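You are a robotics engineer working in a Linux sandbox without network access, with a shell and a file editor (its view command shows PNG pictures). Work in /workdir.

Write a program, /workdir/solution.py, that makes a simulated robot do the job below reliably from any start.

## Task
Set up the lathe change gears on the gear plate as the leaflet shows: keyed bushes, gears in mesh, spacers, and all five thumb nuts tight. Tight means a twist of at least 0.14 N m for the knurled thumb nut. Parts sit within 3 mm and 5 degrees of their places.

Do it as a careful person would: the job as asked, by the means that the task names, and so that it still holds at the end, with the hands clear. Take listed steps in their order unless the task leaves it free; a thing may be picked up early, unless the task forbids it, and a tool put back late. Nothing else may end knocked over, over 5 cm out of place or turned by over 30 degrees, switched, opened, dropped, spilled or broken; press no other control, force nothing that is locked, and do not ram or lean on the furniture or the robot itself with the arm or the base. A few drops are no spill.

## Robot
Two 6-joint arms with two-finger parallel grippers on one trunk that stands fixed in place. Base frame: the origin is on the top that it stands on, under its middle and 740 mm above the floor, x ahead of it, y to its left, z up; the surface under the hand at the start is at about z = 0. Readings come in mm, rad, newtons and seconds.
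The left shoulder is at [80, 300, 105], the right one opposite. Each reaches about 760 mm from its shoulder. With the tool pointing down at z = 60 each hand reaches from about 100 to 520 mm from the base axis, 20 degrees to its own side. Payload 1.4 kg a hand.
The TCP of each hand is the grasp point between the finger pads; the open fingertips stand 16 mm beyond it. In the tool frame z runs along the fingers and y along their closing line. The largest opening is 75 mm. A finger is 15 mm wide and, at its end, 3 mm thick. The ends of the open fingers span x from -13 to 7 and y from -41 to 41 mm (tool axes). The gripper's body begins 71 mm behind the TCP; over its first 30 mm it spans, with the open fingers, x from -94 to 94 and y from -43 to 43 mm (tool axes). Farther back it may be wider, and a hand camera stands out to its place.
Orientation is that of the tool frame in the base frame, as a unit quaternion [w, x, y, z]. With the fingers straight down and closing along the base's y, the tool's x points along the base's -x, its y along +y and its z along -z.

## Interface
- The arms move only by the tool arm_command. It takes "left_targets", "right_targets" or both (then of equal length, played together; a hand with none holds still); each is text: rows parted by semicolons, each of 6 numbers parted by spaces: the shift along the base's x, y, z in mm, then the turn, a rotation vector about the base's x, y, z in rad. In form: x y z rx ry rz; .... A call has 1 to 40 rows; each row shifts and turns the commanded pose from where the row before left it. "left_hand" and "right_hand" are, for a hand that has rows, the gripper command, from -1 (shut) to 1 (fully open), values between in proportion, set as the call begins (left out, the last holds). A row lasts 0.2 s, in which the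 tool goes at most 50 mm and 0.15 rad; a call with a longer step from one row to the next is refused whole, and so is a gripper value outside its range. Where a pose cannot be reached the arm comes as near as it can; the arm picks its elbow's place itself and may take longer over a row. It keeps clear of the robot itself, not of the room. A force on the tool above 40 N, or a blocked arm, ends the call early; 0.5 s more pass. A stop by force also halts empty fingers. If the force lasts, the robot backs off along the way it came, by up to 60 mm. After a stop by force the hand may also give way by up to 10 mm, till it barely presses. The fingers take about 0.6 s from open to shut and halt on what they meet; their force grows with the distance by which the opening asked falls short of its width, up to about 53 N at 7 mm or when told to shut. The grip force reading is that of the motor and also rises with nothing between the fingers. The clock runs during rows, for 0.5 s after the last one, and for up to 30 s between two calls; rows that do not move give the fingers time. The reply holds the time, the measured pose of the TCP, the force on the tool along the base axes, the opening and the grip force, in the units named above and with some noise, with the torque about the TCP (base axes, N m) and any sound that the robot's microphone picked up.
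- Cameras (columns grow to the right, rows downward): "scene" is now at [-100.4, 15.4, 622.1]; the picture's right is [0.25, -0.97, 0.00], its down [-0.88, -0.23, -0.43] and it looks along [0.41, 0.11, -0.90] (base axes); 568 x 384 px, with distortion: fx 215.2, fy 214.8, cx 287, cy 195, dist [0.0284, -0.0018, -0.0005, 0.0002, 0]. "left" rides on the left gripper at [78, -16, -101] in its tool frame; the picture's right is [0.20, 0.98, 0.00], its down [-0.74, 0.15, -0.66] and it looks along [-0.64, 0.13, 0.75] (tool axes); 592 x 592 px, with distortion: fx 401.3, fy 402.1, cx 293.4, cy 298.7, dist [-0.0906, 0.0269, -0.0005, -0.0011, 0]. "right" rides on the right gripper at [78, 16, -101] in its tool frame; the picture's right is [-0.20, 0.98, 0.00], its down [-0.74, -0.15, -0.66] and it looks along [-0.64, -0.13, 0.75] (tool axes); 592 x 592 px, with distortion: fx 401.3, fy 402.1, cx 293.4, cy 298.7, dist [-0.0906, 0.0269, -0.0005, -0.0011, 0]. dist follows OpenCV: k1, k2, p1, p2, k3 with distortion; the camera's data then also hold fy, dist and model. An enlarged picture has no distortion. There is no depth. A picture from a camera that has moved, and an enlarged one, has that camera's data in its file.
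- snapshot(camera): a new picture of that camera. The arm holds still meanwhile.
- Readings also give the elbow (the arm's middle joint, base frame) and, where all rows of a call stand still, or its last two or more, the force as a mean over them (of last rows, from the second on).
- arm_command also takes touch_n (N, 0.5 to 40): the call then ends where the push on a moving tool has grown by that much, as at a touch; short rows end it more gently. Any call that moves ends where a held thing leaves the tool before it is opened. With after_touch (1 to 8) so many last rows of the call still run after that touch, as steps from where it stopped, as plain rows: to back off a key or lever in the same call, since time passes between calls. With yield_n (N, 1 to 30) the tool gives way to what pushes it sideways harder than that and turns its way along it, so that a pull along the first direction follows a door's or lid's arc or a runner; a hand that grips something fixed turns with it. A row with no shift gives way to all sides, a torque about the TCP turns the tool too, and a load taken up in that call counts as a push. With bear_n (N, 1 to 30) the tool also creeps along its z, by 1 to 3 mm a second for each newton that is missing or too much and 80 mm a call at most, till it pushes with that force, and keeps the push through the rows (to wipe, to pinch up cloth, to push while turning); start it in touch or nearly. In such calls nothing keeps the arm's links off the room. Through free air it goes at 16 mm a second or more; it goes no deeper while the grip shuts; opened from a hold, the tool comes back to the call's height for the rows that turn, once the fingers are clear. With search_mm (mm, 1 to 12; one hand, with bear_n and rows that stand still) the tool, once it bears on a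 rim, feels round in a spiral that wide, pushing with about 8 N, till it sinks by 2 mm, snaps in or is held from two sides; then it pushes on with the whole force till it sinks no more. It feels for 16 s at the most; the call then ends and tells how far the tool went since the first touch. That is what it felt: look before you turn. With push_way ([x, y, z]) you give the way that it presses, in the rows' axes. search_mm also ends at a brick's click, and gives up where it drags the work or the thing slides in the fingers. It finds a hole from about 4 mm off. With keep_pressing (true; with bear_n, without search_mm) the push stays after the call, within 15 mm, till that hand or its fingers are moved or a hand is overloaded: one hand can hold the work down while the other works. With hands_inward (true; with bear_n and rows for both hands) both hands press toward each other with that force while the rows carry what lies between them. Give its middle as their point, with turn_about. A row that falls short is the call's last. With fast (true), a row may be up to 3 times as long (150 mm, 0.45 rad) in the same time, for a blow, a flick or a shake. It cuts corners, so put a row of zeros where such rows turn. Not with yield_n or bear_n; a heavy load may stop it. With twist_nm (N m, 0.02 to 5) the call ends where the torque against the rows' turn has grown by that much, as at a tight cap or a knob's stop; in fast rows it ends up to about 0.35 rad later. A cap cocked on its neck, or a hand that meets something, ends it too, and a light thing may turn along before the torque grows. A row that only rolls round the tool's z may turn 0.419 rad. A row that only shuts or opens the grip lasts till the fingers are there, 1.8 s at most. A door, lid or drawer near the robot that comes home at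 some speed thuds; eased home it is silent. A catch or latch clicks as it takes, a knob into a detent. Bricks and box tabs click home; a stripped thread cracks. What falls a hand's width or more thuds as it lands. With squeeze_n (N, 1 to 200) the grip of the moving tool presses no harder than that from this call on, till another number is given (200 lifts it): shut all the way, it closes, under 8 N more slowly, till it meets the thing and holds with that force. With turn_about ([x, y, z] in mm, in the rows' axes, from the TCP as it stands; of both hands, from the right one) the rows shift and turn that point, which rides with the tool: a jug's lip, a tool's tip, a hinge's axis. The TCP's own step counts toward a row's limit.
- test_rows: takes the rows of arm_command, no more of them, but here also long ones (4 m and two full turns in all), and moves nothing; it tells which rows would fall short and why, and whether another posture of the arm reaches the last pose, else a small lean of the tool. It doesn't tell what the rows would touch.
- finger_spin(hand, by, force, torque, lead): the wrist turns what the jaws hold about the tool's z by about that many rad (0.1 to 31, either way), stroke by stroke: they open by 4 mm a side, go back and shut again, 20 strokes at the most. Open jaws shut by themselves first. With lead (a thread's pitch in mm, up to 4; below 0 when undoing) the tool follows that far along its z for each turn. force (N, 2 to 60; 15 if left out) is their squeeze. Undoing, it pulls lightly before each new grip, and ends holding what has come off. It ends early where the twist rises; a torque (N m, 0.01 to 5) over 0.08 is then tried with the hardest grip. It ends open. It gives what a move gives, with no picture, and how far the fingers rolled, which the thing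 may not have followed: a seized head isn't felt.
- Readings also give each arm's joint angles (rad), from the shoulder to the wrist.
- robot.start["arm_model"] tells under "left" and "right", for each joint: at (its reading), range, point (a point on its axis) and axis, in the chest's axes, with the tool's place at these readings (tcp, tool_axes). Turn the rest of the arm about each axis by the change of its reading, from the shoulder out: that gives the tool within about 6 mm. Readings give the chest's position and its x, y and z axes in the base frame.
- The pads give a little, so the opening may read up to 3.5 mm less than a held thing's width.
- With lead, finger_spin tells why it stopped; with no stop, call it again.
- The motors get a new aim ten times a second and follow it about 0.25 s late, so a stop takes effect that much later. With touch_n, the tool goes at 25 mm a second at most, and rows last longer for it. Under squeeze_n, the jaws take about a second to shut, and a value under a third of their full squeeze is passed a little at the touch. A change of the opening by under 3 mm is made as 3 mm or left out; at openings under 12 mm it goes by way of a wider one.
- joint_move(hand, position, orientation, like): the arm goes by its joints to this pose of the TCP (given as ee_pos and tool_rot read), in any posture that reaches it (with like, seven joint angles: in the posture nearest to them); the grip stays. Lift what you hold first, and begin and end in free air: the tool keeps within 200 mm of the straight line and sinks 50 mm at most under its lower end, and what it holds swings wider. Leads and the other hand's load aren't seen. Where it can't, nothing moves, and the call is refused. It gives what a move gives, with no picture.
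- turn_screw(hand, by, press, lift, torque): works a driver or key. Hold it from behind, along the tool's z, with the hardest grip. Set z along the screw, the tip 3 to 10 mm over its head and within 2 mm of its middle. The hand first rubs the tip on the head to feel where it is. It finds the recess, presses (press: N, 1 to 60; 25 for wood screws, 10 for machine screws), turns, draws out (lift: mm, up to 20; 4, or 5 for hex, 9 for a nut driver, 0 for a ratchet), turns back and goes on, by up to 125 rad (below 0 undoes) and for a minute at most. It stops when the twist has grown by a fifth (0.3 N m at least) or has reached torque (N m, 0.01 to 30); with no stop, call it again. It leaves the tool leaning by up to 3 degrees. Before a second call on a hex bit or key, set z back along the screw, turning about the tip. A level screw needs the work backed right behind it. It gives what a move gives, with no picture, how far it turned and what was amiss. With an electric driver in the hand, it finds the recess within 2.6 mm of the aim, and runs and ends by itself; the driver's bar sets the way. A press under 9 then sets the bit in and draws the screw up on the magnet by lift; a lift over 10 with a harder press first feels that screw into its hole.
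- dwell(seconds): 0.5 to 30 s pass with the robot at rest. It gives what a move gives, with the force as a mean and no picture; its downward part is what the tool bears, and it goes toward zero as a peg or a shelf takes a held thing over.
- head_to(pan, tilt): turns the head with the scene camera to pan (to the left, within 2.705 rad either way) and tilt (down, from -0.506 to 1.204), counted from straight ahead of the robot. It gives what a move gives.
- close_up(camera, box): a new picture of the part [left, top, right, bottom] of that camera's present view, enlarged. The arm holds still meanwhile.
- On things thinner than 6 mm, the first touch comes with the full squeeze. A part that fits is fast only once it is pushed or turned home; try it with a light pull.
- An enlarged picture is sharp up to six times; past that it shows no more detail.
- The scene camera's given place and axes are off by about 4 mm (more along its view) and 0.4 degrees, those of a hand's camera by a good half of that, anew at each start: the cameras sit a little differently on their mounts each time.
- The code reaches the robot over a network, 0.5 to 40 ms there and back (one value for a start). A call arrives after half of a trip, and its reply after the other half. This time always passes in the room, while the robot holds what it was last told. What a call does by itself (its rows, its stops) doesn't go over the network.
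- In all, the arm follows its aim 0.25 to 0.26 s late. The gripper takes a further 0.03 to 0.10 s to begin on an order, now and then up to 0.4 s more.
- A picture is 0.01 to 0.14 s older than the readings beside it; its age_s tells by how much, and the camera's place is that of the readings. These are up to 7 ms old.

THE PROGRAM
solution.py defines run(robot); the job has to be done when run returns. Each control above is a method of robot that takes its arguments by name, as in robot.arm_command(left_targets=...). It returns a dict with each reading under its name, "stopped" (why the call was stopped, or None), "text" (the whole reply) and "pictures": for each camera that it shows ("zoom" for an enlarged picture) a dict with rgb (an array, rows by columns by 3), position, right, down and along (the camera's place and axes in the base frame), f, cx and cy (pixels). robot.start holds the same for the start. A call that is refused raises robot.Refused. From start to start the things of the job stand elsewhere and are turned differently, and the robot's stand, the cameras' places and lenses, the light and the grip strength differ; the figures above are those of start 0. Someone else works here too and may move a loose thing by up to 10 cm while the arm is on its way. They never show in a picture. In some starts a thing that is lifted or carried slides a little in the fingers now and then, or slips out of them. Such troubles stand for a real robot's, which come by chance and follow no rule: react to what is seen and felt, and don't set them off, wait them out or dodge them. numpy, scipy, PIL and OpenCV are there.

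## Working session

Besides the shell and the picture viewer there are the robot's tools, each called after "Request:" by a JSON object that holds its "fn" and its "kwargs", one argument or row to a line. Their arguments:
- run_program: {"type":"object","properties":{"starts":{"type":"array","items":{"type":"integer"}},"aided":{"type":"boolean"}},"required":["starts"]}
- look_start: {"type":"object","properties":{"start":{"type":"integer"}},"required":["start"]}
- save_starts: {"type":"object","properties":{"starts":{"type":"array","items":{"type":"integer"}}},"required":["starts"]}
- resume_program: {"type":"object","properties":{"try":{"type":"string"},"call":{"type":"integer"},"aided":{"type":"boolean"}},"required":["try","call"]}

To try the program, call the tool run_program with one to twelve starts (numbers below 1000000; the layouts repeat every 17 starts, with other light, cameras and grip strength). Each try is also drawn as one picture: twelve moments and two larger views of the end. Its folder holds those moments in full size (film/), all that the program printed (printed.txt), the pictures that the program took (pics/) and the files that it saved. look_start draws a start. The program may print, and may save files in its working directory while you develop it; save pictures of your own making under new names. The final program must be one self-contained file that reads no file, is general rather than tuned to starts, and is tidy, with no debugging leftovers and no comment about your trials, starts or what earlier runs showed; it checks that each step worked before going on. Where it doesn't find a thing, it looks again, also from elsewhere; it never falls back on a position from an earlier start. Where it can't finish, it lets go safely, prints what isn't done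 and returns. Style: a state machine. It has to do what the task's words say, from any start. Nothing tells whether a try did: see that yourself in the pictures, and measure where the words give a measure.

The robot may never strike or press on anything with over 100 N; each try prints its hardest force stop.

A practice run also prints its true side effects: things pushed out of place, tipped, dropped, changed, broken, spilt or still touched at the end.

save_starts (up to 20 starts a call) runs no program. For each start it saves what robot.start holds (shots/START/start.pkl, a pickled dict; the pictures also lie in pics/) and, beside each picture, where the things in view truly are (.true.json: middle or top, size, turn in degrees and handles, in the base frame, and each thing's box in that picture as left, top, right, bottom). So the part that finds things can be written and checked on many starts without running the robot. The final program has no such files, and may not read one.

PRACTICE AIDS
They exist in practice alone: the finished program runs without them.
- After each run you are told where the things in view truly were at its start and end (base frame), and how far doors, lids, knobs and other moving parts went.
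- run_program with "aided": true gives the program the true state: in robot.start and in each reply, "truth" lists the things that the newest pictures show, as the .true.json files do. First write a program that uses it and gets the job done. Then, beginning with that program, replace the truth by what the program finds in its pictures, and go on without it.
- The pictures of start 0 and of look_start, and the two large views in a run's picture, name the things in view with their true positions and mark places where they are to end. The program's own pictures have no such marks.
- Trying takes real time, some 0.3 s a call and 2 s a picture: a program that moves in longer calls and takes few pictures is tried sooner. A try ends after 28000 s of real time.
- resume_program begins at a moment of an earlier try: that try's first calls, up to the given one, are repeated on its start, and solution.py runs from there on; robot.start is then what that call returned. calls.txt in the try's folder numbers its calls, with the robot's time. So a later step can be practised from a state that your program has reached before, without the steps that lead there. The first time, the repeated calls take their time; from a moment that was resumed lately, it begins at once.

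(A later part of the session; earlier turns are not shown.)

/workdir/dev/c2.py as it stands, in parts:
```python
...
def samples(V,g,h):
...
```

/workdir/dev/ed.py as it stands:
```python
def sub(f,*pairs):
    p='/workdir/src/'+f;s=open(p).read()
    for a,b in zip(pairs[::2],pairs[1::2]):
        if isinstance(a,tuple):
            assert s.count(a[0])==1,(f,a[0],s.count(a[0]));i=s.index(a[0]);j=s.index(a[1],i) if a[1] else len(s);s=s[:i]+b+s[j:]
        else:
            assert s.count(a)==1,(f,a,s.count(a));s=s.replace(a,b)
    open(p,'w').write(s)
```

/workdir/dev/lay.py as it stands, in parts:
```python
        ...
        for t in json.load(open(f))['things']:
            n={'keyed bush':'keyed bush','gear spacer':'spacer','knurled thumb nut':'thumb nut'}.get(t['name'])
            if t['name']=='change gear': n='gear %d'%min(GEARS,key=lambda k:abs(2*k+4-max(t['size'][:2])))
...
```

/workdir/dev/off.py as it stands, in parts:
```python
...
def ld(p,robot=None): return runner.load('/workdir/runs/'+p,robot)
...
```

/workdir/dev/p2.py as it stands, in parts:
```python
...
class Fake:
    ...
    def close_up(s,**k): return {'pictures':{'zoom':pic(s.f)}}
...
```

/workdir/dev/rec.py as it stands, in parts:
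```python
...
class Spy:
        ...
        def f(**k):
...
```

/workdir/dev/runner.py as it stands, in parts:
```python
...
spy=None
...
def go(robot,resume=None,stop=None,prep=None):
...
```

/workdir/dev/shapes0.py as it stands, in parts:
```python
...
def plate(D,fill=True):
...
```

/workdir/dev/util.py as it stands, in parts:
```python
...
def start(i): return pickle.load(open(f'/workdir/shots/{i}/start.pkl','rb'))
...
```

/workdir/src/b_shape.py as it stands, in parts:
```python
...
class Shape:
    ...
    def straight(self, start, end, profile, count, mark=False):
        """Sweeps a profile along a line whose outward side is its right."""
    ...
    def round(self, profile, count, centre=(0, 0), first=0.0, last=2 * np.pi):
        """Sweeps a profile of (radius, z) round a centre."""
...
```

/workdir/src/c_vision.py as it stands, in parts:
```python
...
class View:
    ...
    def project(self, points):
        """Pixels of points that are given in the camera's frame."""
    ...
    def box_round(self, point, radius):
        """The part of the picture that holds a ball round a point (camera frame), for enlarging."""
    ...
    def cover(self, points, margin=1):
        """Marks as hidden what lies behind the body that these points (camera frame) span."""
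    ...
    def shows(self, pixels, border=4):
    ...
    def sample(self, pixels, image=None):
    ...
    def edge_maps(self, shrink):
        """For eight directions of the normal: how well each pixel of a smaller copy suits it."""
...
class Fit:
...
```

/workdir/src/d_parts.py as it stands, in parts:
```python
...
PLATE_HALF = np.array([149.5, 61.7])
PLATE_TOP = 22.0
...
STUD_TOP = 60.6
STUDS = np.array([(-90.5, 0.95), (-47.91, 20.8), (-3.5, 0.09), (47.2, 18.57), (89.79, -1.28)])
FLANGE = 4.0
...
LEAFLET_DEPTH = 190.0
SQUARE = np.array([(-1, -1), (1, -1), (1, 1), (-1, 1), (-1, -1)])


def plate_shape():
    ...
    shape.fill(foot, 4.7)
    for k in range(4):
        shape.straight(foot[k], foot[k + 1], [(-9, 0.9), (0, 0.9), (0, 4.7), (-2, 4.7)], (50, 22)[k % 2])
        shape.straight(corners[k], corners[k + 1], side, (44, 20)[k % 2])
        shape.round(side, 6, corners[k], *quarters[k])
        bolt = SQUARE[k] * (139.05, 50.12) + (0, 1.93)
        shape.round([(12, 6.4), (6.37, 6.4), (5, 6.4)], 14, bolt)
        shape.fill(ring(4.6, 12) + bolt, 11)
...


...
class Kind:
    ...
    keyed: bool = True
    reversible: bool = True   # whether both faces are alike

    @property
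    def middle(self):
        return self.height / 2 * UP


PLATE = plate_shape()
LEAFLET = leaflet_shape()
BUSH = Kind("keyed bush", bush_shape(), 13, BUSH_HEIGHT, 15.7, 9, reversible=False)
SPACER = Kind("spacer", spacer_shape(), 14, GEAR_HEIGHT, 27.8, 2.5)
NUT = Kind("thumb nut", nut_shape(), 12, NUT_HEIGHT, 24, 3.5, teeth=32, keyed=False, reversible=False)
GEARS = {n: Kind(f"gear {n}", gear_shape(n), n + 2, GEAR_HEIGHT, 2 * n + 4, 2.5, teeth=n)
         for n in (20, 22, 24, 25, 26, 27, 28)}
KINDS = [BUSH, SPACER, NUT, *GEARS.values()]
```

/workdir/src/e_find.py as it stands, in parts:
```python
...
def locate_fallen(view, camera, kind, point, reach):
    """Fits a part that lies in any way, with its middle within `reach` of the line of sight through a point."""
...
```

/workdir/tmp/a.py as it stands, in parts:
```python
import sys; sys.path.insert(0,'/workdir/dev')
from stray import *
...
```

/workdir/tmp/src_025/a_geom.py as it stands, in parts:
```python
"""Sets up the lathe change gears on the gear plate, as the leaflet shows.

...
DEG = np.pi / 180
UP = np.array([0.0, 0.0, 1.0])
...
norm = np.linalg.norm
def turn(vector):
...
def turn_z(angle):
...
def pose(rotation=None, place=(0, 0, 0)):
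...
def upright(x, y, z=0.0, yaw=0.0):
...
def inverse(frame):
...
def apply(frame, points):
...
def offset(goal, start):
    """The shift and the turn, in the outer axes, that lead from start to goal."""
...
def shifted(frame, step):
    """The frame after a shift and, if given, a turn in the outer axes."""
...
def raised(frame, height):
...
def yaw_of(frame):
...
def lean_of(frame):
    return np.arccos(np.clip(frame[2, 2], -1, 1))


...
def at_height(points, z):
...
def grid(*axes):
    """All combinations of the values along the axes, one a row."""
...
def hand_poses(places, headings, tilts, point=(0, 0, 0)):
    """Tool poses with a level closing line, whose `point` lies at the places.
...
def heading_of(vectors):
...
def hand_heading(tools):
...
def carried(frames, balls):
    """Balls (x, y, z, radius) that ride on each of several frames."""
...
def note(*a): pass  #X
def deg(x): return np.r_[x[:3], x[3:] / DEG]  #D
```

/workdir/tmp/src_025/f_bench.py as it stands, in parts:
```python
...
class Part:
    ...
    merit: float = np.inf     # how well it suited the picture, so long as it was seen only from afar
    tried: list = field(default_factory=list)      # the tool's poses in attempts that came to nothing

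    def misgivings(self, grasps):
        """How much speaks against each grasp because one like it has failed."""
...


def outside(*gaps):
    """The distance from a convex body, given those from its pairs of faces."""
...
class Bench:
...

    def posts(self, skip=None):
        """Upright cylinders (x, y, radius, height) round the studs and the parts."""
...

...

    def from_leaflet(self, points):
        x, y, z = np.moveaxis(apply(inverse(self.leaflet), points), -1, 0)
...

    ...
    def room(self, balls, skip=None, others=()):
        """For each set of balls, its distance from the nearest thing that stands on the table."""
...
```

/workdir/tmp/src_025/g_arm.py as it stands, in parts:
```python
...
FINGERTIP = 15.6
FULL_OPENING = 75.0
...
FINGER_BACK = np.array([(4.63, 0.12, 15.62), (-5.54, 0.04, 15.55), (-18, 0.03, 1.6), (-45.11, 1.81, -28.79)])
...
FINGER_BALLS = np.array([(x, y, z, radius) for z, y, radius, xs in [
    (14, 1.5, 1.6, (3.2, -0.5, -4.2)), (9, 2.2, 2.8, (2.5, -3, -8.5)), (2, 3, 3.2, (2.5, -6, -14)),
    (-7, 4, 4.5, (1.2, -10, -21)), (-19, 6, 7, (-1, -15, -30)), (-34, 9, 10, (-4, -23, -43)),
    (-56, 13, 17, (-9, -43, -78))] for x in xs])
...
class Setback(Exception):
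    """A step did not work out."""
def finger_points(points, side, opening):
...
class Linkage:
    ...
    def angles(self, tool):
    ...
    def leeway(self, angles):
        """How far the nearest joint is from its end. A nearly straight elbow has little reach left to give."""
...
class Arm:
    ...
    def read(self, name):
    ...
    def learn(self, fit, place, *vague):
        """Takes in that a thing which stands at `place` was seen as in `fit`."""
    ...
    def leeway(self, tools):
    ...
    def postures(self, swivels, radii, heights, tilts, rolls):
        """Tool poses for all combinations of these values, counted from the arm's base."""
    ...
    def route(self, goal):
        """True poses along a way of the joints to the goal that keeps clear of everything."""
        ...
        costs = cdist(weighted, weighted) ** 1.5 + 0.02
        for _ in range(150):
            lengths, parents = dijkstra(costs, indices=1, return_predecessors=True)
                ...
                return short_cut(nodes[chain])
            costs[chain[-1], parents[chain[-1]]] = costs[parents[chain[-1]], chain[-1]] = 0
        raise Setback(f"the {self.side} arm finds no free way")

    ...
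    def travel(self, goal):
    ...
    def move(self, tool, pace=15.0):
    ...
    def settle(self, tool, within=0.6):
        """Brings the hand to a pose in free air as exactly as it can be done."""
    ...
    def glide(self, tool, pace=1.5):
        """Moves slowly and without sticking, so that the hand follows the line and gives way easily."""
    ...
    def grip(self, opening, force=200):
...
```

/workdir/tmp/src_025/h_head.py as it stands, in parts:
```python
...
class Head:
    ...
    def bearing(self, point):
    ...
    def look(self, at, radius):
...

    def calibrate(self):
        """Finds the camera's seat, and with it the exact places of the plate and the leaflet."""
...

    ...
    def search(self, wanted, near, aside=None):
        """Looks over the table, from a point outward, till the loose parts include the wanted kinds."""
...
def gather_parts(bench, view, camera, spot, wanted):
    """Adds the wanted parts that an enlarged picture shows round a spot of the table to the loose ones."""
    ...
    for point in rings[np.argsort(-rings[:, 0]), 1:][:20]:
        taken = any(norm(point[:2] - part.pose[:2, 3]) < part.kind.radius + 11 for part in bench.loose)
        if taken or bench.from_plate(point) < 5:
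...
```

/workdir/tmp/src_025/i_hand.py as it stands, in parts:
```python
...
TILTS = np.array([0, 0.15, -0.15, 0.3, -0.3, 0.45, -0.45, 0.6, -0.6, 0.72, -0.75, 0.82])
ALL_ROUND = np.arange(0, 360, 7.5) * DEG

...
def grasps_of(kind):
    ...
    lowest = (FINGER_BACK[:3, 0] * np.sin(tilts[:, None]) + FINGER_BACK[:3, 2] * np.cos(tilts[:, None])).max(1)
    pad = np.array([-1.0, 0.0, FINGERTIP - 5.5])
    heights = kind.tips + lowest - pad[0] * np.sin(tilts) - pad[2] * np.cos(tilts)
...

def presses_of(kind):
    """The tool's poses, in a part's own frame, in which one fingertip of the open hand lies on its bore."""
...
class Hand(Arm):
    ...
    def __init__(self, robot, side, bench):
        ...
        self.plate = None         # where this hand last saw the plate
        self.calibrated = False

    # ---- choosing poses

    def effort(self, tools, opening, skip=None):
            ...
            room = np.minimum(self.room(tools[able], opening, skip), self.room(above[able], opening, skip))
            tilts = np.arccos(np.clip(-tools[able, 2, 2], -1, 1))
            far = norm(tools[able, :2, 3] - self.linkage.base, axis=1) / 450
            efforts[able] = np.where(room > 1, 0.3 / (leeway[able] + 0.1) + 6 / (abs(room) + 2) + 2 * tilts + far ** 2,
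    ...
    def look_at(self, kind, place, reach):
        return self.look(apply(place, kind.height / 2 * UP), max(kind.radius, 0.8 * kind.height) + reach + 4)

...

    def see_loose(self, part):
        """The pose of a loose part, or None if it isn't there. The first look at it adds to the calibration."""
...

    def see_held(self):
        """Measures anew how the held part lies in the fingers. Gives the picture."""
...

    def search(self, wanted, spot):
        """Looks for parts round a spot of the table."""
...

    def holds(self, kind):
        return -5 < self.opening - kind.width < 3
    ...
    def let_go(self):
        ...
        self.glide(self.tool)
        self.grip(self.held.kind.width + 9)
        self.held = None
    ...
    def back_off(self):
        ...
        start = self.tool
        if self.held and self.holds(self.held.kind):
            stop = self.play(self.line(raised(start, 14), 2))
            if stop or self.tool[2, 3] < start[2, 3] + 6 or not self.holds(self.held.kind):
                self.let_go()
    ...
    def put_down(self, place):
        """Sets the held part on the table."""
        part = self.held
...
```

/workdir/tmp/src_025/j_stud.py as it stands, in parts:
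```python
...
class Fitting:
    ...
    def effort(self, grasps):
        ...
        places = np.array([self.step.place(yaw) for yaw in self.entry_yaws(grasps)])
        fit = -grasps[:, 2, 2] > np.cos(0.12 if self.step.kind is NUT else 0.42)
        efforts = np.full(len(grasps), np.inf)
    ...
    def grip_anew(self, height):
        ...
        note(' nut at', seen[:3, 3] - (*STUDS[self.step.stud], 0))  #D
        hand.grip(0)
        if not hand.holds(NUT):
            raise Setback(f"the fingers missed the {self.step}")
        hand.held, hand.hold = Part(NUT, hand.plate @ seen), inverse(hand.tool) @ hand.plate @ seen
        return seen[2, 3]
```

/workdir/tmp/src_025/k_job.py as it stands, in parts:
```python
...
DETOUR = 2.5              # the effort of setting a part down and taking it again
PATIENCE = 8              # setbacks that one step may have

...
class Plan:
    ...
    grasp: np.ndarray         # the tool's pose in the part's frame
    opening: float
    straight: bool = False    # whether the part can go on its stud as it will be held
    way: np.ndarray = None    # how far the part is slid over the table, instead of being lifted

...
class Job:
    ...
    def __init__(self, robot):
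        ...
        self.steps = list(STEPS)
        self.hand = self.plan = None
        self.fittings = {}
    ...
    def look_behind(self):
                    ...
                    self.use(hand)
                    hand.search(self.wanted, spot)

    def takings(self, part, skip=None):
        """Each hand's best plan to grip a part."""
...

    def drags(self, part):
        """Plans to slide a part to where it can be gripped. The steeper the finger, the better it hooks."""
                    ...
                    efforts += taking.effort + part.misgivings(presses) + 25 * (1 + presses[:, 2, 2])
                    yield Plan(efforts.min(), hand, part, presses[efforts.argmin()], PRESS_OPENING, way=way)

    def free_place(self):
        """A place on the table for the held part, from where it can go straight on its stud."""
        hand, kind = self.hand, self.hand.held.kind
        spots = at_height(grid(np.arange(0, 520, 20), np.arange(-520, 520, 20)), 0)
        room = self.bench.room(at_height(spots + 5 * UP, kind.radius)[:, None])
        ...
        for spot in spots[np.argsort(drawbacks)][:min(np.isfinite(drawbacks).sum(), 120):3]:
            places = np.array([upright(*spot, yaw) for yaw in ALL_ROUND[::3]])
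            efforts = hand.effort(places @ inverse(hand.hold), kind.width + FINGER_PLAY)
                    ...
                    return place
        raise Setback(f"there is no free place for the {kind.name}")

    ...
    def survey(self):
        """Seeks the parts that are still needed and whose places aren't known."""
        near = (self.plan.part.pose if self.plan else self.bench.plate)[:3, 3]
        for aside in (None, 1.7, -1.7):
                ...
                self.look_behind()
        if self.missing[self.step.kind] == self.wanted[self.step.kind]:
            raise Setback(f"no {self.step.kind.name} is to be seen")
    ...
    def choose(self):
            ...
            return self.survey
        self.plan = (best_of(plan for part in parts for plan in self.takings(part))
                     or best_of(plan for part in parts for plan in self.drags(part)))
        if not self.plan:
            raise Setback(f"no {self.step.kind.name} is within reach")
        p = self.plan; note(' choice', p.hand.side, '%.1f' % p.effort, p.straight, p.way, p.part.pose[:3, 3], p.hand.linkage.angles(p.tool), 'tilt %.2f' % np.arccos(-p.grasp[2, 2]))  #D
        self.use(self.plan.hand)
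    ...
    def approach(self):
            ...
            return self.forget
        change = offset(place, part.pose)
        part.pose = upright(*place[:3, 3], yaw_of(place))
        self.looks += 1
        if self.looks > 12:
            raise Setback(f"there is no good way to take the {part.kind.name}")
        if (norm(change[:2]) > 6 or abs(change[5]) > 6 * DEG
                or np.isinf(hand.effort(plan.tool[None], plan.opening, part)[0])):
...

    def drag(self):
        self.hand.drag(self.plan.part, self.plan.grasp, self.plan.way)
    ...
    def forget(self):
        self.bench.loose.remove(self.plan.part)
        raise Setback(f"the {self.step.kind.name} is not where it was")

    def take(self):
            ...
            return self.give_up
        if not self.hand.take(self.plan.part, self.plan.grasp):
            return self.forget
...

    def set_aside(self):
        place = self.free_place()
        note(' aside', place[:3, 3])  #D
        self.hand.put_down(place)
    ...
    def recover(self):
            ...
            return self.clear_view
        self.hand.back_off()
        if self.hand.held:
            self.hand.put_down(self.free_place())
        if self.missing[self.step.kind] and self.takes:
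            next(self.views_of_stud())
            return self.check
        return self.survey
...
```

```bash
cd /workdir; cat > tmp/e.py <<'E'
import sys; sys.path.insert(0,'/workdir/dev')
from ed import sub
sub('a_geom.py',
'''    return np.arccos(np.clip(frame[2, 2], -1, 1))
''','''    return np.arccos(np.clip(frame[..., 2, 2], -1, 1))


def tilt_of(tools):
    return np.pi - lean_of(tools)
''')
sub('d_parts.py',
'''SQUARE = np.array([(-1, -1), (1, -1), (1, 1), (-1, 1), (-1, -1)])
''','''SQUARE = np.array([(-1, -1), (1, -1), (1, 1), (-1, 1), (-1, -1)])
BOLTS = SQUARE[:4] * (139.05, 50.12) + (0, 1.93)
''',
'''    for k in range(4):
        shape.straight(foot[k]''','''    for k, bolt in enumerate(BOLTS):
        shape.straight(foot[k]''',
'''        bolt = SQUARE[k] * (139.05, 50.12) + (0, 1.93)
''','',
'''    reversible: bool = True   # whether both faces are alike
''','''    reversible: bool = True   # whether both faces are alike
    sure_merit: float = 1.36  # from this merit on, a close fit is no chance likeness
''',
'''        return self.height / 2 * UP
''','''        return self.height / 2 * UP

    def outline(self, place):
        return apply(place, self.shape.samples[:, 0])
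''',
'9, reversible=False)','9, reversible=False, sure_merit=1.1)',
'keyed=False, reversible=False)','keyed=False, reversible=False,\n           sure_merit=1.17)')
sub('f_bench.py',
'''    def misgivings(''','''    @property
    def middle(self):
        return apply(self.pose, self.kind.middle)

    @property
    def stands(self):
        return lean_of(self.pose) < 5 * DEG

    @property
    def post(self):
        """The upright cylinder (x, y, radius, height) round it."""
        radius, half, lean = self.kind.radius, self.kind.height / 2, lean_of(self.pose)
        x, y, z = self.middle
        return x, y, np.hypot(radius, half * np.sin(lean)), z + radius * np.sin(lean) + half * abs(np.cos(lean))

    def misgivings(''',
('    def posts(self','    def from_leaflet'),'''    def placed(self):
        """The parts on the studs, in the base frame."""
        return [Part(part.kind, self.plate @ part.pose) for stack in self.stacks for part in stack]

    def knows(self, kind, point):
        """Whether a part of this kind is known to be at a point."""
        return any(part.kind is kind and norm(part.middle - point) < 10 for part in self.loose + self.placed())

    def over_stud(self, part):
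        return norm(STUDS - apply(inverse(self.plate), part.middle)[:2], axis=1).min() < 9

    def lay(self, part, place):
        """Notes how a loose part was seen to lie, leaving out what can only be an error of sight."""
        if part.kind.reversible and lean_of(place) > 2:
            place = place @ pose(turn((np.pi, 0, 0)), 2 * part.kind.middle)
        if Part(part.kind, place).stands:
            place = upright(*place[:3, 3], yaw_of(place))
        else:
            place = place @ pose(turn_z(-yaw_of(inverse(part.pose) @ place)))
        sunk = -self.from_plate(part.kind.outline(place)).min()
        part.pose = raised(place, max(sunk, 0) * (apply(place, part.kind.middle)[2] > PLATE_TOP))
        if part not in self.loose:
            self.loose.append(part)

    def posts(self, skip=None):
        """Upright cylinders (x, y, radius, height) round the studs, the bolts and the parts."""
        posts = [(*apply(self.plate, (*stud, 0))[:2], 5, STUD_TOP) for stud in STUDS]
        posts += [(*apply(self.plate, (*bolt, 0))[:2], 7, 12) for bolt in BOLTS]
        return np.array(posts + [part.post for part in self.placed() + self.loose if part is not skip])

    def from_plate(self, points):
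        x, y, z = np.moveaxis(apply(inverse(self.plate), points), -1, 0)
        return np.minimum(outside(abs(x) - PLATE_HALF[0], abs(y - 2) - PLATE_HALF[1], z - 5),
                          outside(abs(x) - 128, abs(y) - 58, z - PLATE_TOP))

''')
sub('h_head.py','part.pose[:2, 3]) < part.kind.radius + 11','part.middle[:2]) < part.kind.radius + 11')
sub('i_hand.py',
'''ALL_ROUND = np''','''PAD = np.array([-1.0, 0.0, FINGERTIP - 5.5])
ALL_ROUND = np''',
('    pad = np.array([-1.0','def presses_of'),'''    heights = kind.tips + lowest - PAD[0] * np.sin(tilts) - PAD[2] * np.cos(tilts)
    return hand_poses(heights[:, None] * UP, headings, tilts, PAD)


def fallen_grasps(part):
    """The ways to grip a part that doesn't stand, by its rim or its faces: (tool's poses in its frame, width)."""
    kind, tilts = part.kind, np.arange(-np.pi, np.pi, 0.07)
    height, width = kind.tips + 6, kind.width
    if kind is BUSH:
        height, width = (18, kind.width) if lean_of(part.pose) < 2.4 else (2, 2 * kind.radius)
    by_rim = hand_poses(height * UP, *grid(ALL_ROUND[::2] + heading_of(part.pose[2]), tilts).T, PAD)
    by_faces = pose(turn((np.pi / 2, 0, 0)), kind.middle) @ hand_poses(0 * UP, *grid([0, np.pi], tilts).T, PAD)
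    floor = kind.outline(part.pose)[:, 2].min()
    for grasps, span in ((by_rim, width), (by_faces, kind.height)):
        tools = part.pose @ grasps
        fingers = np.vstack([finger_points(FINGER_BALLS[:12], side, span + 2) for side in (-1, 1)])
        good = (tilt_of(tools) < 0.83) & (abs(tools[:, 2, 1]) < 0.4)
        good &= (carried(tools, fingers) @ (0, 0, 1, -1)).min(1) > floor + 1
        if kind is BUSH:
            x, y, z, radii = np.moveaxis(carried(grasps, fingers), -1, 0)
            good &= (outside(np.hypot(x, y) - kind.radius, z - FLANGE, -z) > radii - 0.5).all(1)
        if good.any():
            yield grasps[good], span


def landings(grasps):
    """For each way of holding a part: the tool's best tilt to set it down, and a mark for the outcome.

    With a mark under 1 the part comes to stand, about 2 it lies on its side, about 4 on its head.
    """
    tilts = np.arange(-0.65, 0.76, 0.05)
    leans = np.arccos(np.clip(grasps[:, 2, :3] @ hand_poses(0 * UP, 0, tilts)[:, 2, :3].T, -1, 1))
    marks = np.min([np.where(abs(leans - rest) < slack, mark + abs(leans - rest), np.inf)
                    for mark, rest, slack in ((0, 0, 0.55), (2, 1.6, 0.25), (4, np.pi, 0.3))], 0)
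    return tilts[marks.argmin(1)], marks.min(1)


''',
'''        self.calibrated = False

''','''        self.span = 0.0           # the width of what it last closed on
        self.calibrated = False

''',
'''            tilts = np.arccos(np.clip(-tools[able, 2, 2], -1, 1))
''','''            tilts = tilt_of(tools[able])
''',
'apply(place, kind.height / 2 * UP)','apply(place, kind.middle)',
('    def see_loose','    def see_held'),'''    def see_fallen(self, kind, point):
        """The pose of a part that lies in any way near a point, or None if there is none."""
        best = None
        for reach in (24, 6, 3):
            fit = locate_fallen(self.look(point, kind.radius + reach + 12), self.camera, kind, point, reach)
            note('  fallen?', kind.name, point, '%.2f+%.2f' % (fit.share, fit.likeness), fit.count, apply(self.camera @ fit.pose, kind.middle), round(lean_of(self.camera @ fit.pose) / DEG))  #D
            if fit.merit < kind.sure_merit - 0.45 or fit.count < 2.5 * kind.width:
                break
            best = fit if best is None or fit.merit > best.merit else best
            point = apply(self.camera @ best.pose, kind.middle)
            if reach < 24 and abs(best.merit - kind.sure_merit) > 0.15:
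                break
        return self.camera @ best.pose if best and best.merit > kind.sure_merit and point[2] > -6 else None

    def see_loose(self, part):
        """The pose of a loose part, or None if it isn't there. The first look at it adds to the calibration."""
        place = self.see_fallen(part.kind, part.middle) if part.upset else None
        if place is None:
            place = self.see_part(part.kind, part.pose, 20, trust=0.3)
        if place is None:
            return None if part.upset else self.see_fallen(part.kind, part.middle)
        seen = Fit(inverse(self.camera) @ place, 1e6 * np.eye(6), 1, 0)
        if np.isfinite(part.merit) and not part.upset:
            self.learn(seen, upright(*part.pose[:3, 3], yaw_of(place)), (3, 3, 1, DEG, DEG, 1))
        part.merit, part.upset = np.inf, False
        return self.camera @ seen.pose

''',
('    def search(self, wanted, spot)','    def calibrate'),'''    def hover_over(self, spot):
        """Goes to where the camera has a spot of the table in view. Tells whether there is such a place."""
        tools = self.viewpoints(spot, 170, 25)
        if len(tools):
            self.travel(tools[np.argmax(self.leeway(tools) - 3 * tools[:, 2, 2])])
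            self.grip(FULL_OPENING)
        return len(tools) > 0

    def comb(self, kind, spots):
        """Looks closely for a fallen part at those spots that are in view. Gives the others, or none if it is found."""
        wide, back = self.look(), inverse(self.camera)
        patches = wide.project(apply(back, spots)[:, None] + at_height(grid(*[np.arange(-24, 25)] * 2), 0))
        in_view = wide.shows(patches).all(1) & (norm(spots - spots[0], axis=1) < 130)
        in_view[0] = True
        for part in self.bench.loose + self.bench.placed():
            if part.kind is kind:
                wide.cover(kind.outline(back @ part.pose), 12)
        edges = wide.sample(patches[in_view], np.max(wide.edge_maps(1), 0)) > 0.6
        note(' comb', spots[0], edges.sum((1, 2)))  #D
        for spot in spots[in_view][edges.sum((1, 2)) > 25]:
            place = self.see_fallen(kind, spot)
            if place is not None and not self.bench.knows(kind, apply(place, kind.middle)):
                self.bench.lay(Part(kind, place, upset=True), place)
                return spots[:0]
        return spots[~in_view]

''',
('    def holds(self','    def drag('),'''    @property
    def holding(self):
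        return -5 < self.opening - self.span < 3

    def close_on(self, kind, span):
        self.span = span
        self.grip(0)
        note('gripped', self.opening, self.read('grasp_force'))  #D
        if not self.holding:
            raise Setback(f"the fingers missed the {kind.name}")

    def take(self, part, grasp, span):
        """Grips a part from right above it and lifts it. `grasp` is the tool's pose in the part's frame."""
        kind = part.kind
        depth = part.post[3] - apply(part.pose @ grasp, FINGER_BACK[:3])[:, 2].min()
        self.settle(drawn_back(part.pose @ grasp, depth + 7), within=1.5)
        place = self.see_part(kind, part.pose, 5, trust=1.5)
        if place is None:
            return False
        self.bench.lay(part, place)
        self.glide(drawn_back(part.pose @ grasp, depth + 3), 3)
        self.glide(part.pose @ grasp, 3)
        if norm(offset(self.tool, part.pose @ grasp)[:3]) > 1.3:
            self.settle(part.pose @ grasp, within=0.8)
        if norm(offset(self.tool, part.pose @ grasp)[:3]) > 4:
            raise Setback(f"the fingers don't get down round the {kind.name}")
        note('at grasp', deg(offset(self.tool, part.pose @ grasp)))  #D
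        self.close_on(kind, span)
        self.bench.loose.remove(part)
        self.held, self.hold = part, inverse(grasp)
        self.move(drawn_back(part.pose @ grasp, HOVER), 8)
        if not self.holding:
            raise Setback(f"the {kind.name} slipped out")
        return True

''',
'self.grip(self.held.kind.width + 9)','self.grip(self.span + 9)',
'if self.held and self.holds(self.held.kind):','if self.held and self.holding:',
'or not self.holds(self.held.kind):','or not self.holding:',
('        """Sets the held part on the table."""',None),'''        """Sets the held part on the table. If it leans but little, it tips upright as the fingers open."""
        part = self.held
        self.travel(drawn_back(place @ inverse(self.hold), HOVER))
        self.settle(raised(place, 10) @ inverse(self.hold), within=2)
        for depth in (6, 10, 14):
            self.glide(raised(place, -depth) @ inverse(self.hold), 2)
            note('down', depth, (self.tool @ self.hold)[2, 3] - place[2, 3])  #D
            if (self.tool @ self.hold)[2, 3] > place[2, 3] + 2.5 - depth:
                break
        part.pose = upright(*place[:2, 3], 0, yaw_of(place)) if lean_of(place) < 1 else place
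        part.tried, part.upset = [], lean_of(place) > 0.15
        self.bench.loose.append(part)
        self.let_go()
''')
sub('f_bench.py','''    tried: list''','''    upset: bool = False       # whether it may lie quite otherwise than noted
    tried: list''')
sub('j_stud.py',
('''        hand.grip(0)
        if not hand.holds(NUT)''','        hand.held, hand.hold = Part'),'''        hand.close_on(NUT, NUT.width)
''',
'-grasps[:, 2, 2] > np.cos(0.12 if self.step.kind is NUT else 0.42)','tilt_of(grasps) < (0.12 if self.step.kind is NUT else 0.42)')
sub('k_job.py',
'''    opening: float
    straight: bool = False    # whether the part can go on its stud as it will be held
''','''    span: float               # its width between the fingers
    opening: float
    stages: int = 1           # how often it has to be set down before it can go on its stud
''',
'self.hand = self.plan = None','self.hand = self.plan = self.lost_at = None',
'''                    hand.search(self.wanted, spot)
''','''                    if hand.hover_over(spot):
                        gather_parts(self.bench, hand.look(spot, 160), hand.camera, spot, self.wanted)

    def comb(self, near):
        """Looks closely with the hands, from a point outward, for the step's part that has fallen."""
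        kind, heights = self.step.kind, np.arange(10, 75, 5)
        spots = grid(*[np.arange(-400, 401, 40)] * 2) @ turn_z(self.setbacks)[:2, :2]
        spots = spots[np.argsort(norm(spots, axis=1))[:100 + 50 * min(self.setbacks, 4)]] + near[:2]
        free = np.array([self.bench.room(at_height(at_height(spots, z), 6)[:, None]) > 0 for z in heights])
        spots = np.c_[spots, heights[free.argmax(0)]][free.any(0)]
        while len(spots):
            hands = sorted(self.hands, key=lambda hand: norm(hand.linkage.base - spots[0, :2]) - 150 * (hand is self.hand))
            hand = next((hand for hand in hands if len(hand.viewpoints(spots[0], 170, 25))), None)
            if hand:
                self.use(hand)
                hand.hover_over(spots[0])
            spots = hand.comb(kind, spots) if hand else spots[1:]
''',
('    def takings(','    def drags('),'''    def takings(self, part, skip=None, play=FINGER_PLAY):
        """Each hand's best plan to grip a part."""
        if not part.stands:
            yield from self.liftings(part, play)
            return
        grasps, span = grasps_of(part.kind), part.kind.width
        if self.bench.over_stud(part):
            grasps = grasps[tilt_of(grasps) < 0.1]
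        onward = {hand: self.fittings[hand].effort(grasps) for hand in self.hands}
        detour = min(efforts.min() for efforts in onward.values()) + DETOUR
        for hand in self.hands:
            efforts = hand.effort(part.pose @ grasps, span + play, skip or part) + part.misgivings(grasps)
            efforts += np.minimum(onward[hand], detour) + 0.2 * (hand is not self.hand)
            if part.kind is BUSH:
                efforts += 0.4 * np.cos(hand_heading(grasps)) + 3 * (abs(np.sin(hand_heading(grasps))) > 0.55)
            best = efforts.argmin()
            yield Plan(efforts[best], hand, part, grasps[best], span, span + play, int(onward[hand][best] >= detour))

    def liftings(self, part, play):
        """Plans to grip a fallen part so that it can be set down as nearly upright as may be."""
        for (grasps, span), hand in itertools.product(fallen_grasps(part), self.hands):
            tools, marks = part.pose @ grasps, landings(grasps)[1]
            efforts = hand.effort(tools, span + play, part) + part.misgivings(grasps) + 6 * marks
            efforts += 5 * abs(tools[:, 2, 1]) + 30 * tilt_of(tools) * self.bench.over_stud(part)
            best = efforts.argmin()
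            yield Plan(efforts[best], hand, part, grasps[best], span, span + play, 1 + int(min(marks[best], 5) / 2))

''',
'''yield Plan(efforts.min(), hand, part, presses[efforts.argmin()], PRESS_OPENING, way=way)''','''yield Plan(efforts.min(), hand, part, presses[efforts.argmin()], 0, PRESS_OPENING, way=way)''',
'''        """A place on the table for the held part, from where it can go straight on its stud."""
        hand, kind = self.hand, self.hand.held.kind
''','''        """A pose on the table for the held part, from which it can be taken in a better way."""
        hand, kind, grasp = self.hand, self.hand.held.kind, inverse(self.hand.hold)
        (tilt,), (mark,) = landings(grasp[None])
        attitude = pose(hand_poses(0 * UP, 0, tilt) @ hand.hold)
        lowest = np.vstack([kind.outline(attitude), apply(attitude @ grasp, FINGER_BACK[:3])])[:, 2].min()
''',
('            places = np.array([upright(*spot, yaw)','        raise Setback(f"there is no free'),'''            places = np.array([upright(*spot[:2], -lowest, yaw) @ attitude for yaw in ALL_ROUND[::2]])
            efforts = hand.effort(places @ grasp, hand.span + FINGER_PLAY)
            for place in places[np.argsort(efforts)][:np.isfinite(efforts).sum()]:
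                plan = best_of(self.takings(Part(kind, upright(*spot, yaw_of(place)) if mark < 1 else place)))
                if plan and plan.stages <= mark / 2:
                    return place
''',
('        near = (self.plan.part.pose','        if self.missing[self.step.kind] =='),'''        near, known = self.bench.plate[:3, 3] if self.lost_at is None else self.lost_at, list(self.bench.loose)
        for aside in (None, 1.7, -1.7):
            if self.missing:
                for hand in self.hands:
                    hand.park(2.2 if aside is None else 1.5)
                self.head.search(self.wanted, near, aside)
            if aside is None:
                if self.missing[self.step.kind] and self.lost_at is not None:
                    self.comb(near)
                self.look_behind()
        for part in self.bench.loose:
            part.upset |= self.lost_at is not None and part not in known
''',
('        self.plan = (best_of(plan for part in parts','        if not self.plan'),'''        astray = [part for part in parts if not part.stands or part.pose[2, 3] > 4]
        options = [self.takings(part, play=play) for part in astray for play in (FINGER_PLAY, TIGHT_PLAY)]
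        options += [itertools.chain(*(self.takings(part, play=play) for part in parts)) for play in (FINGER_PLAY, TIGHT_PLAY)]
        options += [itertools.chain(*(self.drags(part) for part in parts if part not in astray))]
        self.plan = next(filter(None, map(best_of, options)), None)
''',
"p.straight, p.way, p.part.pose[:3, 3], p.hand.linkage.angles(p.tool), 'tilt %.2f' % np.arccos(-p.grasp[2, 2]))","p.stages, p.way, p.part.middle, p.hand.linkage.angles(p.tool), 'tilt %.2f lean %d' % (tilt_of(p.tool), lean_of(p.part.pose) / DEG), p.span, p.opening)",
'''        change = offset(place, part.pose)
        part.pose = upright(*place[:3, 3], yaw_of(place))
''','''        before = part.pose
        self.bench.lay(part, place)
        change = offset(part.pose, before)
''',
'abs(change[5]) > 6 * DEG','norm(change[3:]) > 6 * DEG',
'''        self.bench.loose.remove(self.plan.part)
''','''        self.bench.loose.remove(self.plan.part)
        self.lost_at = self.plan.part.middle
''',
('        if not self.hand.take(','    def set_aside'),'''        if not self.hand.take(self.plan.part, self.plan.grasp, self.plan.span):
            return self.forget
        if self.plan.stages:
            return self.set_aside
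        self.hand.see_held()
        fits = np.isfinite(self.fittings[self.hand].effort(inverse(self.hand.hold)[None])[0])
        return self.put_on if fits else self.set_aside

''',
"note(' aside', place[:3, 3])","note(' aside', place[:3, 3], round(lean_of(place) / DEG), tilt_of(place @ inverse(self.hand.hold)))",
'''        self.hand.back_off()
        if self.hand.held:
''','''        if self.hand.held:
            self.lost_at = self.hand.tool[:3, 3]
        self.hand.back_off()
        if self.hand.held:
''',
'''PATIENCE = 8 ''','''TIGHT_PLAY = 6.0          # by how much the fingers open wider than a part where there is little room
PATIENCE = 8 ''')
E
python tmp/e.py; ./lg 025_start20 415 22; ls runs/025_start20/st | sort -n | tail -8 | tr '\n' ' '
```

```text
[416 686s] plate 0.80 431 [0.56 0.11 0.49 0. -0.24 -0.07]
[417 686s] see bush sh 0.97 lk 0.85 key 2.76 268 [0.61 0.13 -0.72 0.13 -0.24 0.85]
[417 686s] key 0.8477705307325031 0.8477705307325031
[417 686s] == choose gear 22 on stud 1 t801 c41 m236
[417 686s] choice left 5.8 False None [-105.66 67.77 0. ] [-2.3 0.24 1.76 1.15 -0. 0.85] tilt 0.00
[418 692s] == approach gear 22 on stud 1 t805 c41 m236
[422 708s] see gear 22 sh 0.96 lk 0.73 key 0.61 373 [11.51 -15.79 3.5 -0.52 0.63 -0.21]
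[422 708s] == choose gear 22 on stud 1 t823 c45 m289
[422 708s] choice left 5.9 False None [-99.2 58.46 1.06] [-2.33 0.34 1.65 1.25 0.11 0.82] tilt 0.15
[422 708s] == approach gear 22 on stud 1 t823 c45 m289
[425 711s] see gear 22 sh 0.97 lk 0.71 key 0.79 374 [-0.14 0.72 0.03 -0.34 0.3 -0.28]
[426 711s] == take gear 22 on stud 1 t826 c46 m289
[429 717s] see gear 22 sh 0.98 lk 0.73 key 0.39 369 [0.16 0.25 -0.11 -0.26 0.39 0.06]
[431 721s] at grasp [-0.09 -0.75 0.69 -0.19 0.18 0.02]
[432 723s] gripped 46.5 57.1
[434 724s] see gear 22 sh 0.99 lk 0.72 key 1.31 324 [0.66 -0.02 -0.79 -0.18 0.16 0.01]
[434 724s] == set_aside gear 22 on stud 1 t840 c46 m289
[434 724s] aside [100. -60. 0.]
[434 724s] SETBACK the left arm finds no free way
[434 724s] == recover gear 22 on stud 1 t842 c48 m289
[436 731s] SETBACK the left arm finds no free way
[436 731s] == recover gear 22 on stud 1 t852 c49 m289
422_approach.pkl 422_choose.pkl 426_take.pkl 434_recover.pkl 434_set_aside.pkl 436_recover.pkl 438_recover.pkl 440_recover.pkl 
```

```bash
cd /workdir; cat > tmp/a.py <<'E'
import sys; sys.path.insert(0,'/workdir/dev')
from off import *
import g_arm
j=ld('025_start20/st/434_set_aside.pkl');h=j.hand;h.span=48
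goal=drawn_back(j.free_place()@inverse(h.hold),HOVER)
print(goal[:3,3],h.linkage.angles(goal),h.linkage.angles(h.tool),h.room(np.array([h.tool,goal]),loaded=True))
n=[0];_d=g_arm.dijkstra
def dj(c,**k):
    n[0]+=1
    if n[0]==1: print('nodes',len(c))
    return _d(c,**k)
g_arm.dijkstra=dj
t=time.time()
try: r=h.route(goal);print(len(r))
except Setback as e: print(e)
print(n,time.time()-t)
for sw in np.arange(-2.4,-1.3,.15):
    s=h.postures([sw],[160,200,250,320],[115,160,220,320],[0,.4,.9],[-1.4,0,1.4]);s=s[h.leeway(s)>.06];r=h.room(s,loaded=True);print('%.2f'%sw,len(s),(r>16).sum(),r.max().round())
E
python tmp/a.py
```

```text
[105.68 -58.49  64.53] [-1.25  0.36  1.43  1.36 -0.15 -1.52] [-2.33  0.31  1.54  1.41  0.11  0.82] [16.29 44.95]
nodes 210
the left arm finds no free way
[150] 1.8297779560089111
-2.40 59 45 82.0
-2.25 59 23 66.0
-2.10 59 14 59.0
-1.95 59 14 59.0
-1.80 59 14 59.0
-1.65 59 20 59.0
-1.50 59 40 74.0
-1.35 60 50 82.0
```

```bash
cd /workdir; cat > tmp/e.py <<'E'
import sys; sys.path.insert(0,'/workdir/dev')
from ed import sub
sub('g_arm.py','for _ in range(150):','for _ in range(1000):',
'''            costs[chain[-1], parents[chain[-1]]] = costs[parents[chain[-1]], chain[-1]] = 0
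''','''            blocked = [chain[-1], parents[chain[-1]]]
            costs[blocked] *= 1.2
            costs[:, blocked] *= 1.2
            costs[blocked, blocked[::-1]] = 0
''')
E
python tmp/e.py; python tmp/a.py | head -4
cat > dev/drop.py <<'E'
"""injects drops by opening the fingers"""
import runner
from k_job import *
def truth(job,p,kind):
    if runner.spy.start.get('truth') is None: return
    job.head.turn(job.head.bearing(p),1.2)
    r=job.robot.close_up(camera='scene',box=job.head.wide.box_round(apply(inverse(job.head.camera),p*(1,1,0)),130))
    T=r.get('truth') or [];T=T['things'] if isinstance(T,dict) else T
    nm={NUT:'knurled thumb nut',BUSH:'keyed bush',SPACER:'gear spacer'}.get(kind,'change gear')
    note('TRUTH',[(x['centre'],x['tilt']) for x in T if x['name']==nm and norm((x['centre']-p)[:2])<220])
def install(job,rng,steps=None,harsh=.6,prob=1):
    if steps: job.steps=steps
    done=set();_put=Job.put_on
    def put_on(self):
        key=str(self.step)
        if key in done or rng.random()>prob: done.add(key);return _put(self)
        done.add(key);h=self.hand;f=self.fittings[h];h.plate=self.bench.plate
        f.yaw=f.entry_yaws(inverse(h.hold)[None])[0]
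        route=h.route(f.tool_at(STUD_TOP+24))
        t=route[min(int(rng.uniform(0,1.15)*len(route)),len(route)-1)]
        if norm(offset(t,h.tool)[:3])>8: h.travel(t)
        if rng.random()<harsh:
            for _ in range(60):
                w=shifted(t,np.r_[0,0,8,t[:3,1]*rng.choice([-1,1])*rng.uniform(.8,1.5)])
                if h.leeway(w)>.08 and h.room(w,loaded=True)>10: h.travel(w);break
        p=(h.tool@h.hold)[:3,3];kind=h.held.kind
        h.grip(75);self.robot.dwell(seconds=1.5);note('DROPPED',p,round(lean_of(h.tool@h.hold)/DEG));truth(self,p,kind)
        if tilt_of(h.tool)>.7: h.travel(raised(t,10))
        raise Setback('injected drop')
    Job.put_on=put_on
E
cat > solution.py <<'E'
import sys; sys.path[:0]=['/workdir/dev']
import runner, drop
from k_job import *
def run(robot):
    rng=np.random.default_rng(int(abs(robot.start['left_ee_pos'][0])*10+abs(robot.start['left_ee_pos'][2])*1000))
    first=[STEPS[i] for i in (0,1,15,6,13,16,2,17)]
    steps=first+[s for s in STEPS if not any(s is f for f in first)]
    first[3].mate=None
    runner.go(robot,stop=lambda j:j.setbacks>=5 or len(j.steps)<=12,prep=lambda j:drop.install(j,rng,steps,.85))
E
```

```text
[105.68 -58.49  64.53] [-1.25  0.36  1.43  1.36 -0.15 -1.52] [-2.33  0.31  1.54  1.41  0.11  0.82] [16.29 44.95]
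nodes 210
206
[24] 0.7676348686218262
```

Request:
{"fn": "run_program", "kwargs": {
  "starts": [17,19,24,26],
  "aided": true
}}

```text
start 17: the program ran to its end; ended at 802 s after 522 calls; force stops 0; side effects: none; picture: runs/027_start17/film.png
truly, at the start (base frame, mm): keyed bush middle [294.0, -270.0, 14.0], turned -38.0 degrees; change gear middle [128.0, 513.0, 6.0], turned 17.0 degrees; gear spacer middle [378.0, -91.0, 6.0], turned 87.0 degrees; keyed bush middle [387.0, -207.0, 14.0], turned -148.0 degrees; change gear middle [441.0, 376.0, 6.0], turned 164.0 degrees; gear spacer middle [294.0, -90.0, 6.0], turned -117.0 degrees; keyed bush middle [444.0, 37.0, 14.0], turned -105.0 degrees; change gear middle [439.0, 157.0, 6.0], turned -119.0 degrees; change gear middle [256.0, 390.0, 6.0], turned -91.0 degrees; keyed bush middle [347.0, -283.0, 14.0], turned 150.0 degrees; change gear middle [321.0, 595.0, 6.0], turned -90.0 degrees; change gear middle [543.0, 391.0, 6.0], turned 28.0 degrees; keyed bush middle [460.0, -267.0, 14.0], turned 157.0 degrees; change gear middle [443.0, 542.0, 6.0], turned -8.0 degrees; gear spacer middle [412.0, -157.0, 6.0], turned 19.0 degrees; knurled thumb nut middle [139.0, -70.0, 8.0], turned -176.0 degrees
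truly, at the end (base frame, mm): keyed bush middle [294.0, -270.0, 14.0], turned -38.0 degrees; change gear middle [128.0, 513.0, 6.0], turned 17.0 degrees; gear spacer middle [378.0, -91.0, 6.0], turned 87.0 degrees; keyed bush middle [387.0, -207.0, 14.0], turned -148.0 degrees; change gear middle [441.0, 376.0, 6.0], turned 164.0 degrees; gear spacer middle [294.0, -90.0, 6.0], turned -117.0 degrees; keyed bush middle [296.0, 497.0, 10.0], turned -71.0 degrees; change gear middle [439.0, 157.0, 6.0], turned -119.0 degrees; change gear middle [256.0, 390.0, 6.0], turned -91.0 degrees; keyed bush middle [347.0, -283.0, 14.0], turned 150.0 degrees; change gear middle [321.0, 595.0, 6.0], turned -90.0 degrees; change gear middle [543.0, 391.0, 6.0], turned 28.0 degrees; keyed bush middle [460.0, -267.0, 14.0], turned 157.0 degrees; change gear middle [443.0, 542.0, 6.0], turned -8.0 degrees; gear spacer middle [412.0, -157.0, 6.0], turned 19.0 degrees; knurled thumb nut middle [139.0, -70.0, 8.0], turned -176.0 degrees
Setback: injected drop
Setback: there is no good way to take the keyed bush
Setback: there is no good way to take the keyed bush
Not done: keyed bush on stud 1, keyed bush on stud 2, thumb nut on stud 1, gear 25 on stud 2, spacer on stud 2, thumb nut on stud 2, keyed bush on stud 3, thumb nut on stud 3, keyed bush on stud 4, keyed bush on stud 5, gear 24 on stud 3, gear 22 on stud 1, gear 27 on stud 5, gear 20 on stud 4, gear 28 on stud 4, gear 26 on stud 3, spacer on stud 1, spacer on stud 5, thumb nut on stud 4, thumb nut on stud 5

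start 19: the program ran to its end; ended at 1463 s after 1001 calls; force stops 0; side effects: none; picture: runs/027_start19/film.png
truly, at the start (base frame, mm): keyed bush middle [490.0, -434.0, 14.0], turned -59.0 degrees; change gear middle [140.0, 168.0, 6.0], turned -45.0 degrees; gear spacer middle [809.0, -327.0, 6.0], turned -53.0 degrees; keyed bush middle [521.0, -241.0, 14.0], turned -98.0 degrees; change gear middle [104.0, -27.0, 6.0], turned -13.0 degrees; gear spacer middle [723.0, -389.0, 6.0], turned -175.0 degrees; change gear middle [205.0, -208.0, 6.0], turned 7.0 degrees; change gear middle [146.0, -123.0, 6.0], turned -47.0 degrees; keyed bush middle [295.0, -248.0, 14.0], turned 142.0 degrees; change gear middle [10.0, 158.0, 6.0], turned 131.0 degrees; change gear middle [224.0, 45.0, 6.0], turned 40.0 degrees; keyed bush middle [649.0, -516.0, 14.0], turned 67.0 degrees; change gear middle [308.0, 198.0, 6.0], turned -141.0 degrees; gear spacer middle [634.0, -231.0, 6.0], turned 110.0 degrees; knurled thumb nut middle [383.0, -16.0, 8.0], turned -165.0 degrees; knurled thumb nut middle [622.0, -376.0, 8.0], turned 17.0 degrees
truly, at the end (base frame, mm): change gear middle [322.0, -91.0, 32.0], turned 91.0 degrees; keyed bush middle [322.0, -91.0, 36.0], turned 89.0 degrees; keyed bush middle [278.0, -75.0, 36.0], turned -137.0 degrees; change gear middle [220.0, 49.0, 6.0], turned 42.0 degrees; gear spacer middle [324.0, -91.0, 50.0], turned 85.0 degrees; knurled thumb nut middle [383.0, -16.0, 8.0], turned -165.0 degrees; knurled thumb nut middle [443.0, -44.0, 8.0], turned 174.0 degrees; knurled thumb nut middle [559.0, -146.0, 8.0], turned -65.0 degrees; knurled thumb nut middle [278.0, -75.0, 57.0], turned -72.0 degrees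; gear train leaflet middle [619.0, 34.0, 133.0], turned -36.0 degrees
Setback: injected drop
Setback: injected drop
Setback: the thumb nut is not where it was
Setback: injected drop
Setback: injected drop
Setback: injected drop
Setback: the key on stud 2 doesn't show
Setback: the key on stud 2 doesn't show
Setback: the key on stud 2 doesn't show
Setback: the key on stud 2 doesn't show
halted at recover spacer on stud 2

start 24: the program ran to its end; ended at 764 s after 487 calls; force stops 0; side effects: none; picture: runs/027_start24/film.png
truly, at the start (base frame, mm): keyed bush middle [607.0, -427.0, 14.0], turned 177.0 degrees; change gear middle [-26.0, 358.0, 6.0], turned -97.0 degrees; gear spacer middle [265.0, -253.0, 6.0], turned -98.0 degrees; change gear middle [131.0, 116.0, 6.0], turned 37.0 degrees; gear spacer middle [700.0, -244.0, 6.0], turned -69.0 degrees; keyed bush middle [361.0, -59.0, 14.0], turned -126.0 degrees; change gear middle [201.0, 319.0, 6.0], turned 117.0 degrees; change gear middle [109.0, -151.0, 6.0], turned 98.0 degrees; change gear middle [-114.0, 186.0, 6.0], turned 165.0 degrees; change gear middle [212.0, 60.0, 6.0], turned -175.0 degrees; keyed bush middle [307.0, -303.0, 14.0], turned 76.0 degrees; change gear middle [331.0, 207.0, 6.0], turned -124.0 degrees; gear spacer middle [491.0, -476.0, 6.0], turned -48.0 degrees; knurled thumb nut middle [342.0, -338.0, 8.0], turned 33.0 degrees; knurled thumb nut middle [199.0, -239.0, 8.0], turned -100.0 degrees; knurled thumb nut middle [493.0, -283.0, 8.0], turned 36.0 degrees
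truly, at the end (base frame, mm): change gear middle [-26.0, 358.0, 6.0], turned -97.0 degrees; gear spacer middle [265.0, -253.0, 6.0], turned -98.0 degrees; keyed bush middle [144.0, -387.0, 14.0], turned -174.0 degrees; gear spacer middle [700.0, -244.0, 6.0], turned -69.0 degrees; keyed bush middle [361.0, -59.0, 14.0], turned -126.0 degrees; keyed bush middle [336.0, -544.0, 14.0], turned 32.0 degrees; change gear middle [-114.0, 186.0, 6.0], turned 165.0 degrees; keyed bush middle [337.0, -438.0, 10.0], turned 95.0 degrees; gear spacer middle [491.0, -476.0, 6.0], turned -48.0 degrees; knurled thumb nut middle [342.0, -338.0, 8.0], turned 33.0 degrees; knurled thumb nut middle [199.0, -239.0, 8.0], turned -100.0 degrees; knurled thumb nut middle [493.0, -283.0, 8.0], turned 36.0 degrees; knurled thumb nut middle [470.0, -230.0, 8.0], turned 112.0 degrees
Setback: injected drop
Setback: there is no good way to take the keyed bush
Setback: there is no good way to take the keyed bush
Not done: keyed bush on stud 1, keyed bush on stud 2, thumb nut on stud 1, gear 25 on stud 2, spacer on stud 2, thumb nut on stud 2, keyed bush on stud 3, thumb nut on stud 3, keyed bush on stud 4, keyed bush on stud 5, gear 24 on stud 3, gear 22 on stud 1, gear 27 on stud 5, gear 20 on stud 4, gear 28 on stud 4, gear 26 on stud 3, spacer on stud 1, spacer on stud 5, thumb nut on stud 4, thumb nut on stud 5

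start 26: the program ran to its end; ended at 1229 s after 813 calls; force stops 1, the hardest at 40 N; side effects: none; picture: runs/027_start26/film.png
truly, at the start (base frame, mm): keyed bush middle [187.0, -43.0, 14.0], turned -92.0 degrees; change gear middle [357.0, 468.0, 6.0], turned -109.0 degrees; gear spacer middle [373.0, 72.0, 6.0], turned 146.0 degrees; keyed bush middle [-105.0, 31.0, 14.0], turned -66.0 degrees; change gear middle [634.0, 200.0, 6.0], turned -172.0 degrees; gear spacer middle [307.0, 318.0, 6.0], turned 128.0 degrees; keyed bush middle [152.0, 4.0, 14.0], turned -57.0 degrees; change gear middle [466.0, 126.0, 6.0], turned 43.0 degrees; change gear middle [509.0, 254.0, 6.0], turned 146.0 degrees; keyed bush middle [267.0, -137.0, 14.0], turned -173.0 degrees; change gear middle [614.0, 608.0, 6.0], turned -53.0 degrees; change gear middle [702.0, 384.0, 6.0], turned -29.0 degrees; keyed bush middle [56.0, -161.0, 14.0], turned 43.0 degrees; change gear middle [393.0, 385.0, 6.0], turned 156.0 degrees; gear spacer middle [69.0, 125.0, 6.0], turned 113.0 degrees; knurled thumb nut middle [436.0, 64.0, 8.0], turned 171.0 degrees
truly, at the end (base frame, mm): keyed bush middle [369.0, 208.0, 36.0], turned -116.0 degrees; change gear middle [357.0, 468.0, 6.0], turned -109.0 degrees; gear spacer middle [373.0, 72.0, 6.0], turned 146.0 degrees; keyed bush middle [-105.0, 31.0, 14.0], turned -66.0 degrees; change gear middle [367.0, 206.0, 50.0], turned -114.0 degrees; gear spacer middle [307.0, 318.0, 6.0], turned 128.0 degrees; keyed bush middle [385.0, 252.0, 36.0], turned 36.0 degrees; change gear middle [466.0, 126.0, 6.0], turned 43.0 degrees; change gear middle [509.0, 254.0, 6.0], turned 146.0 degrees; keyed bush middle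 [267.0, -137.0, 14.0], turned -173.0 degrees; change gear middle [702.0, 384.0, 6.0], turned -29.0 degrees; keyed bush middle [56.0, -161.0, 14.0], turned 43.0 degrees; change gear middle [393.0, 385.0, 6.0], turned 156.0 degrees; gear spacer middle [69.0, 125.0, 6.0], turned 113.0 degrees; knurled thumb nut middle [436.0, 64.0, 8.0], turned 171.0 degrees; knurled thumb nut middle [385.0, 252.0, 57.0], turned -78.0 degrees
Setback: injected drop
Setback: injected drop
Setback: the fingers don't get down round the keyed bush
Setback: the right arm did not get through: stopped in row 3 (right hand): the force on the tool passed its limit at 40 N (the readings are from after the stop); the commanded pose is now the measured one
Setback: injected drop
Setback: injected drop
Setback: the gear 25 on stud 2 is not home
Setback: the key on stud 2 doesn't show
Setback: the key on stud 2 doesn't show
Setback: the key on stud 2 doesn't show
halted at recover gear 25 on stud 2
```

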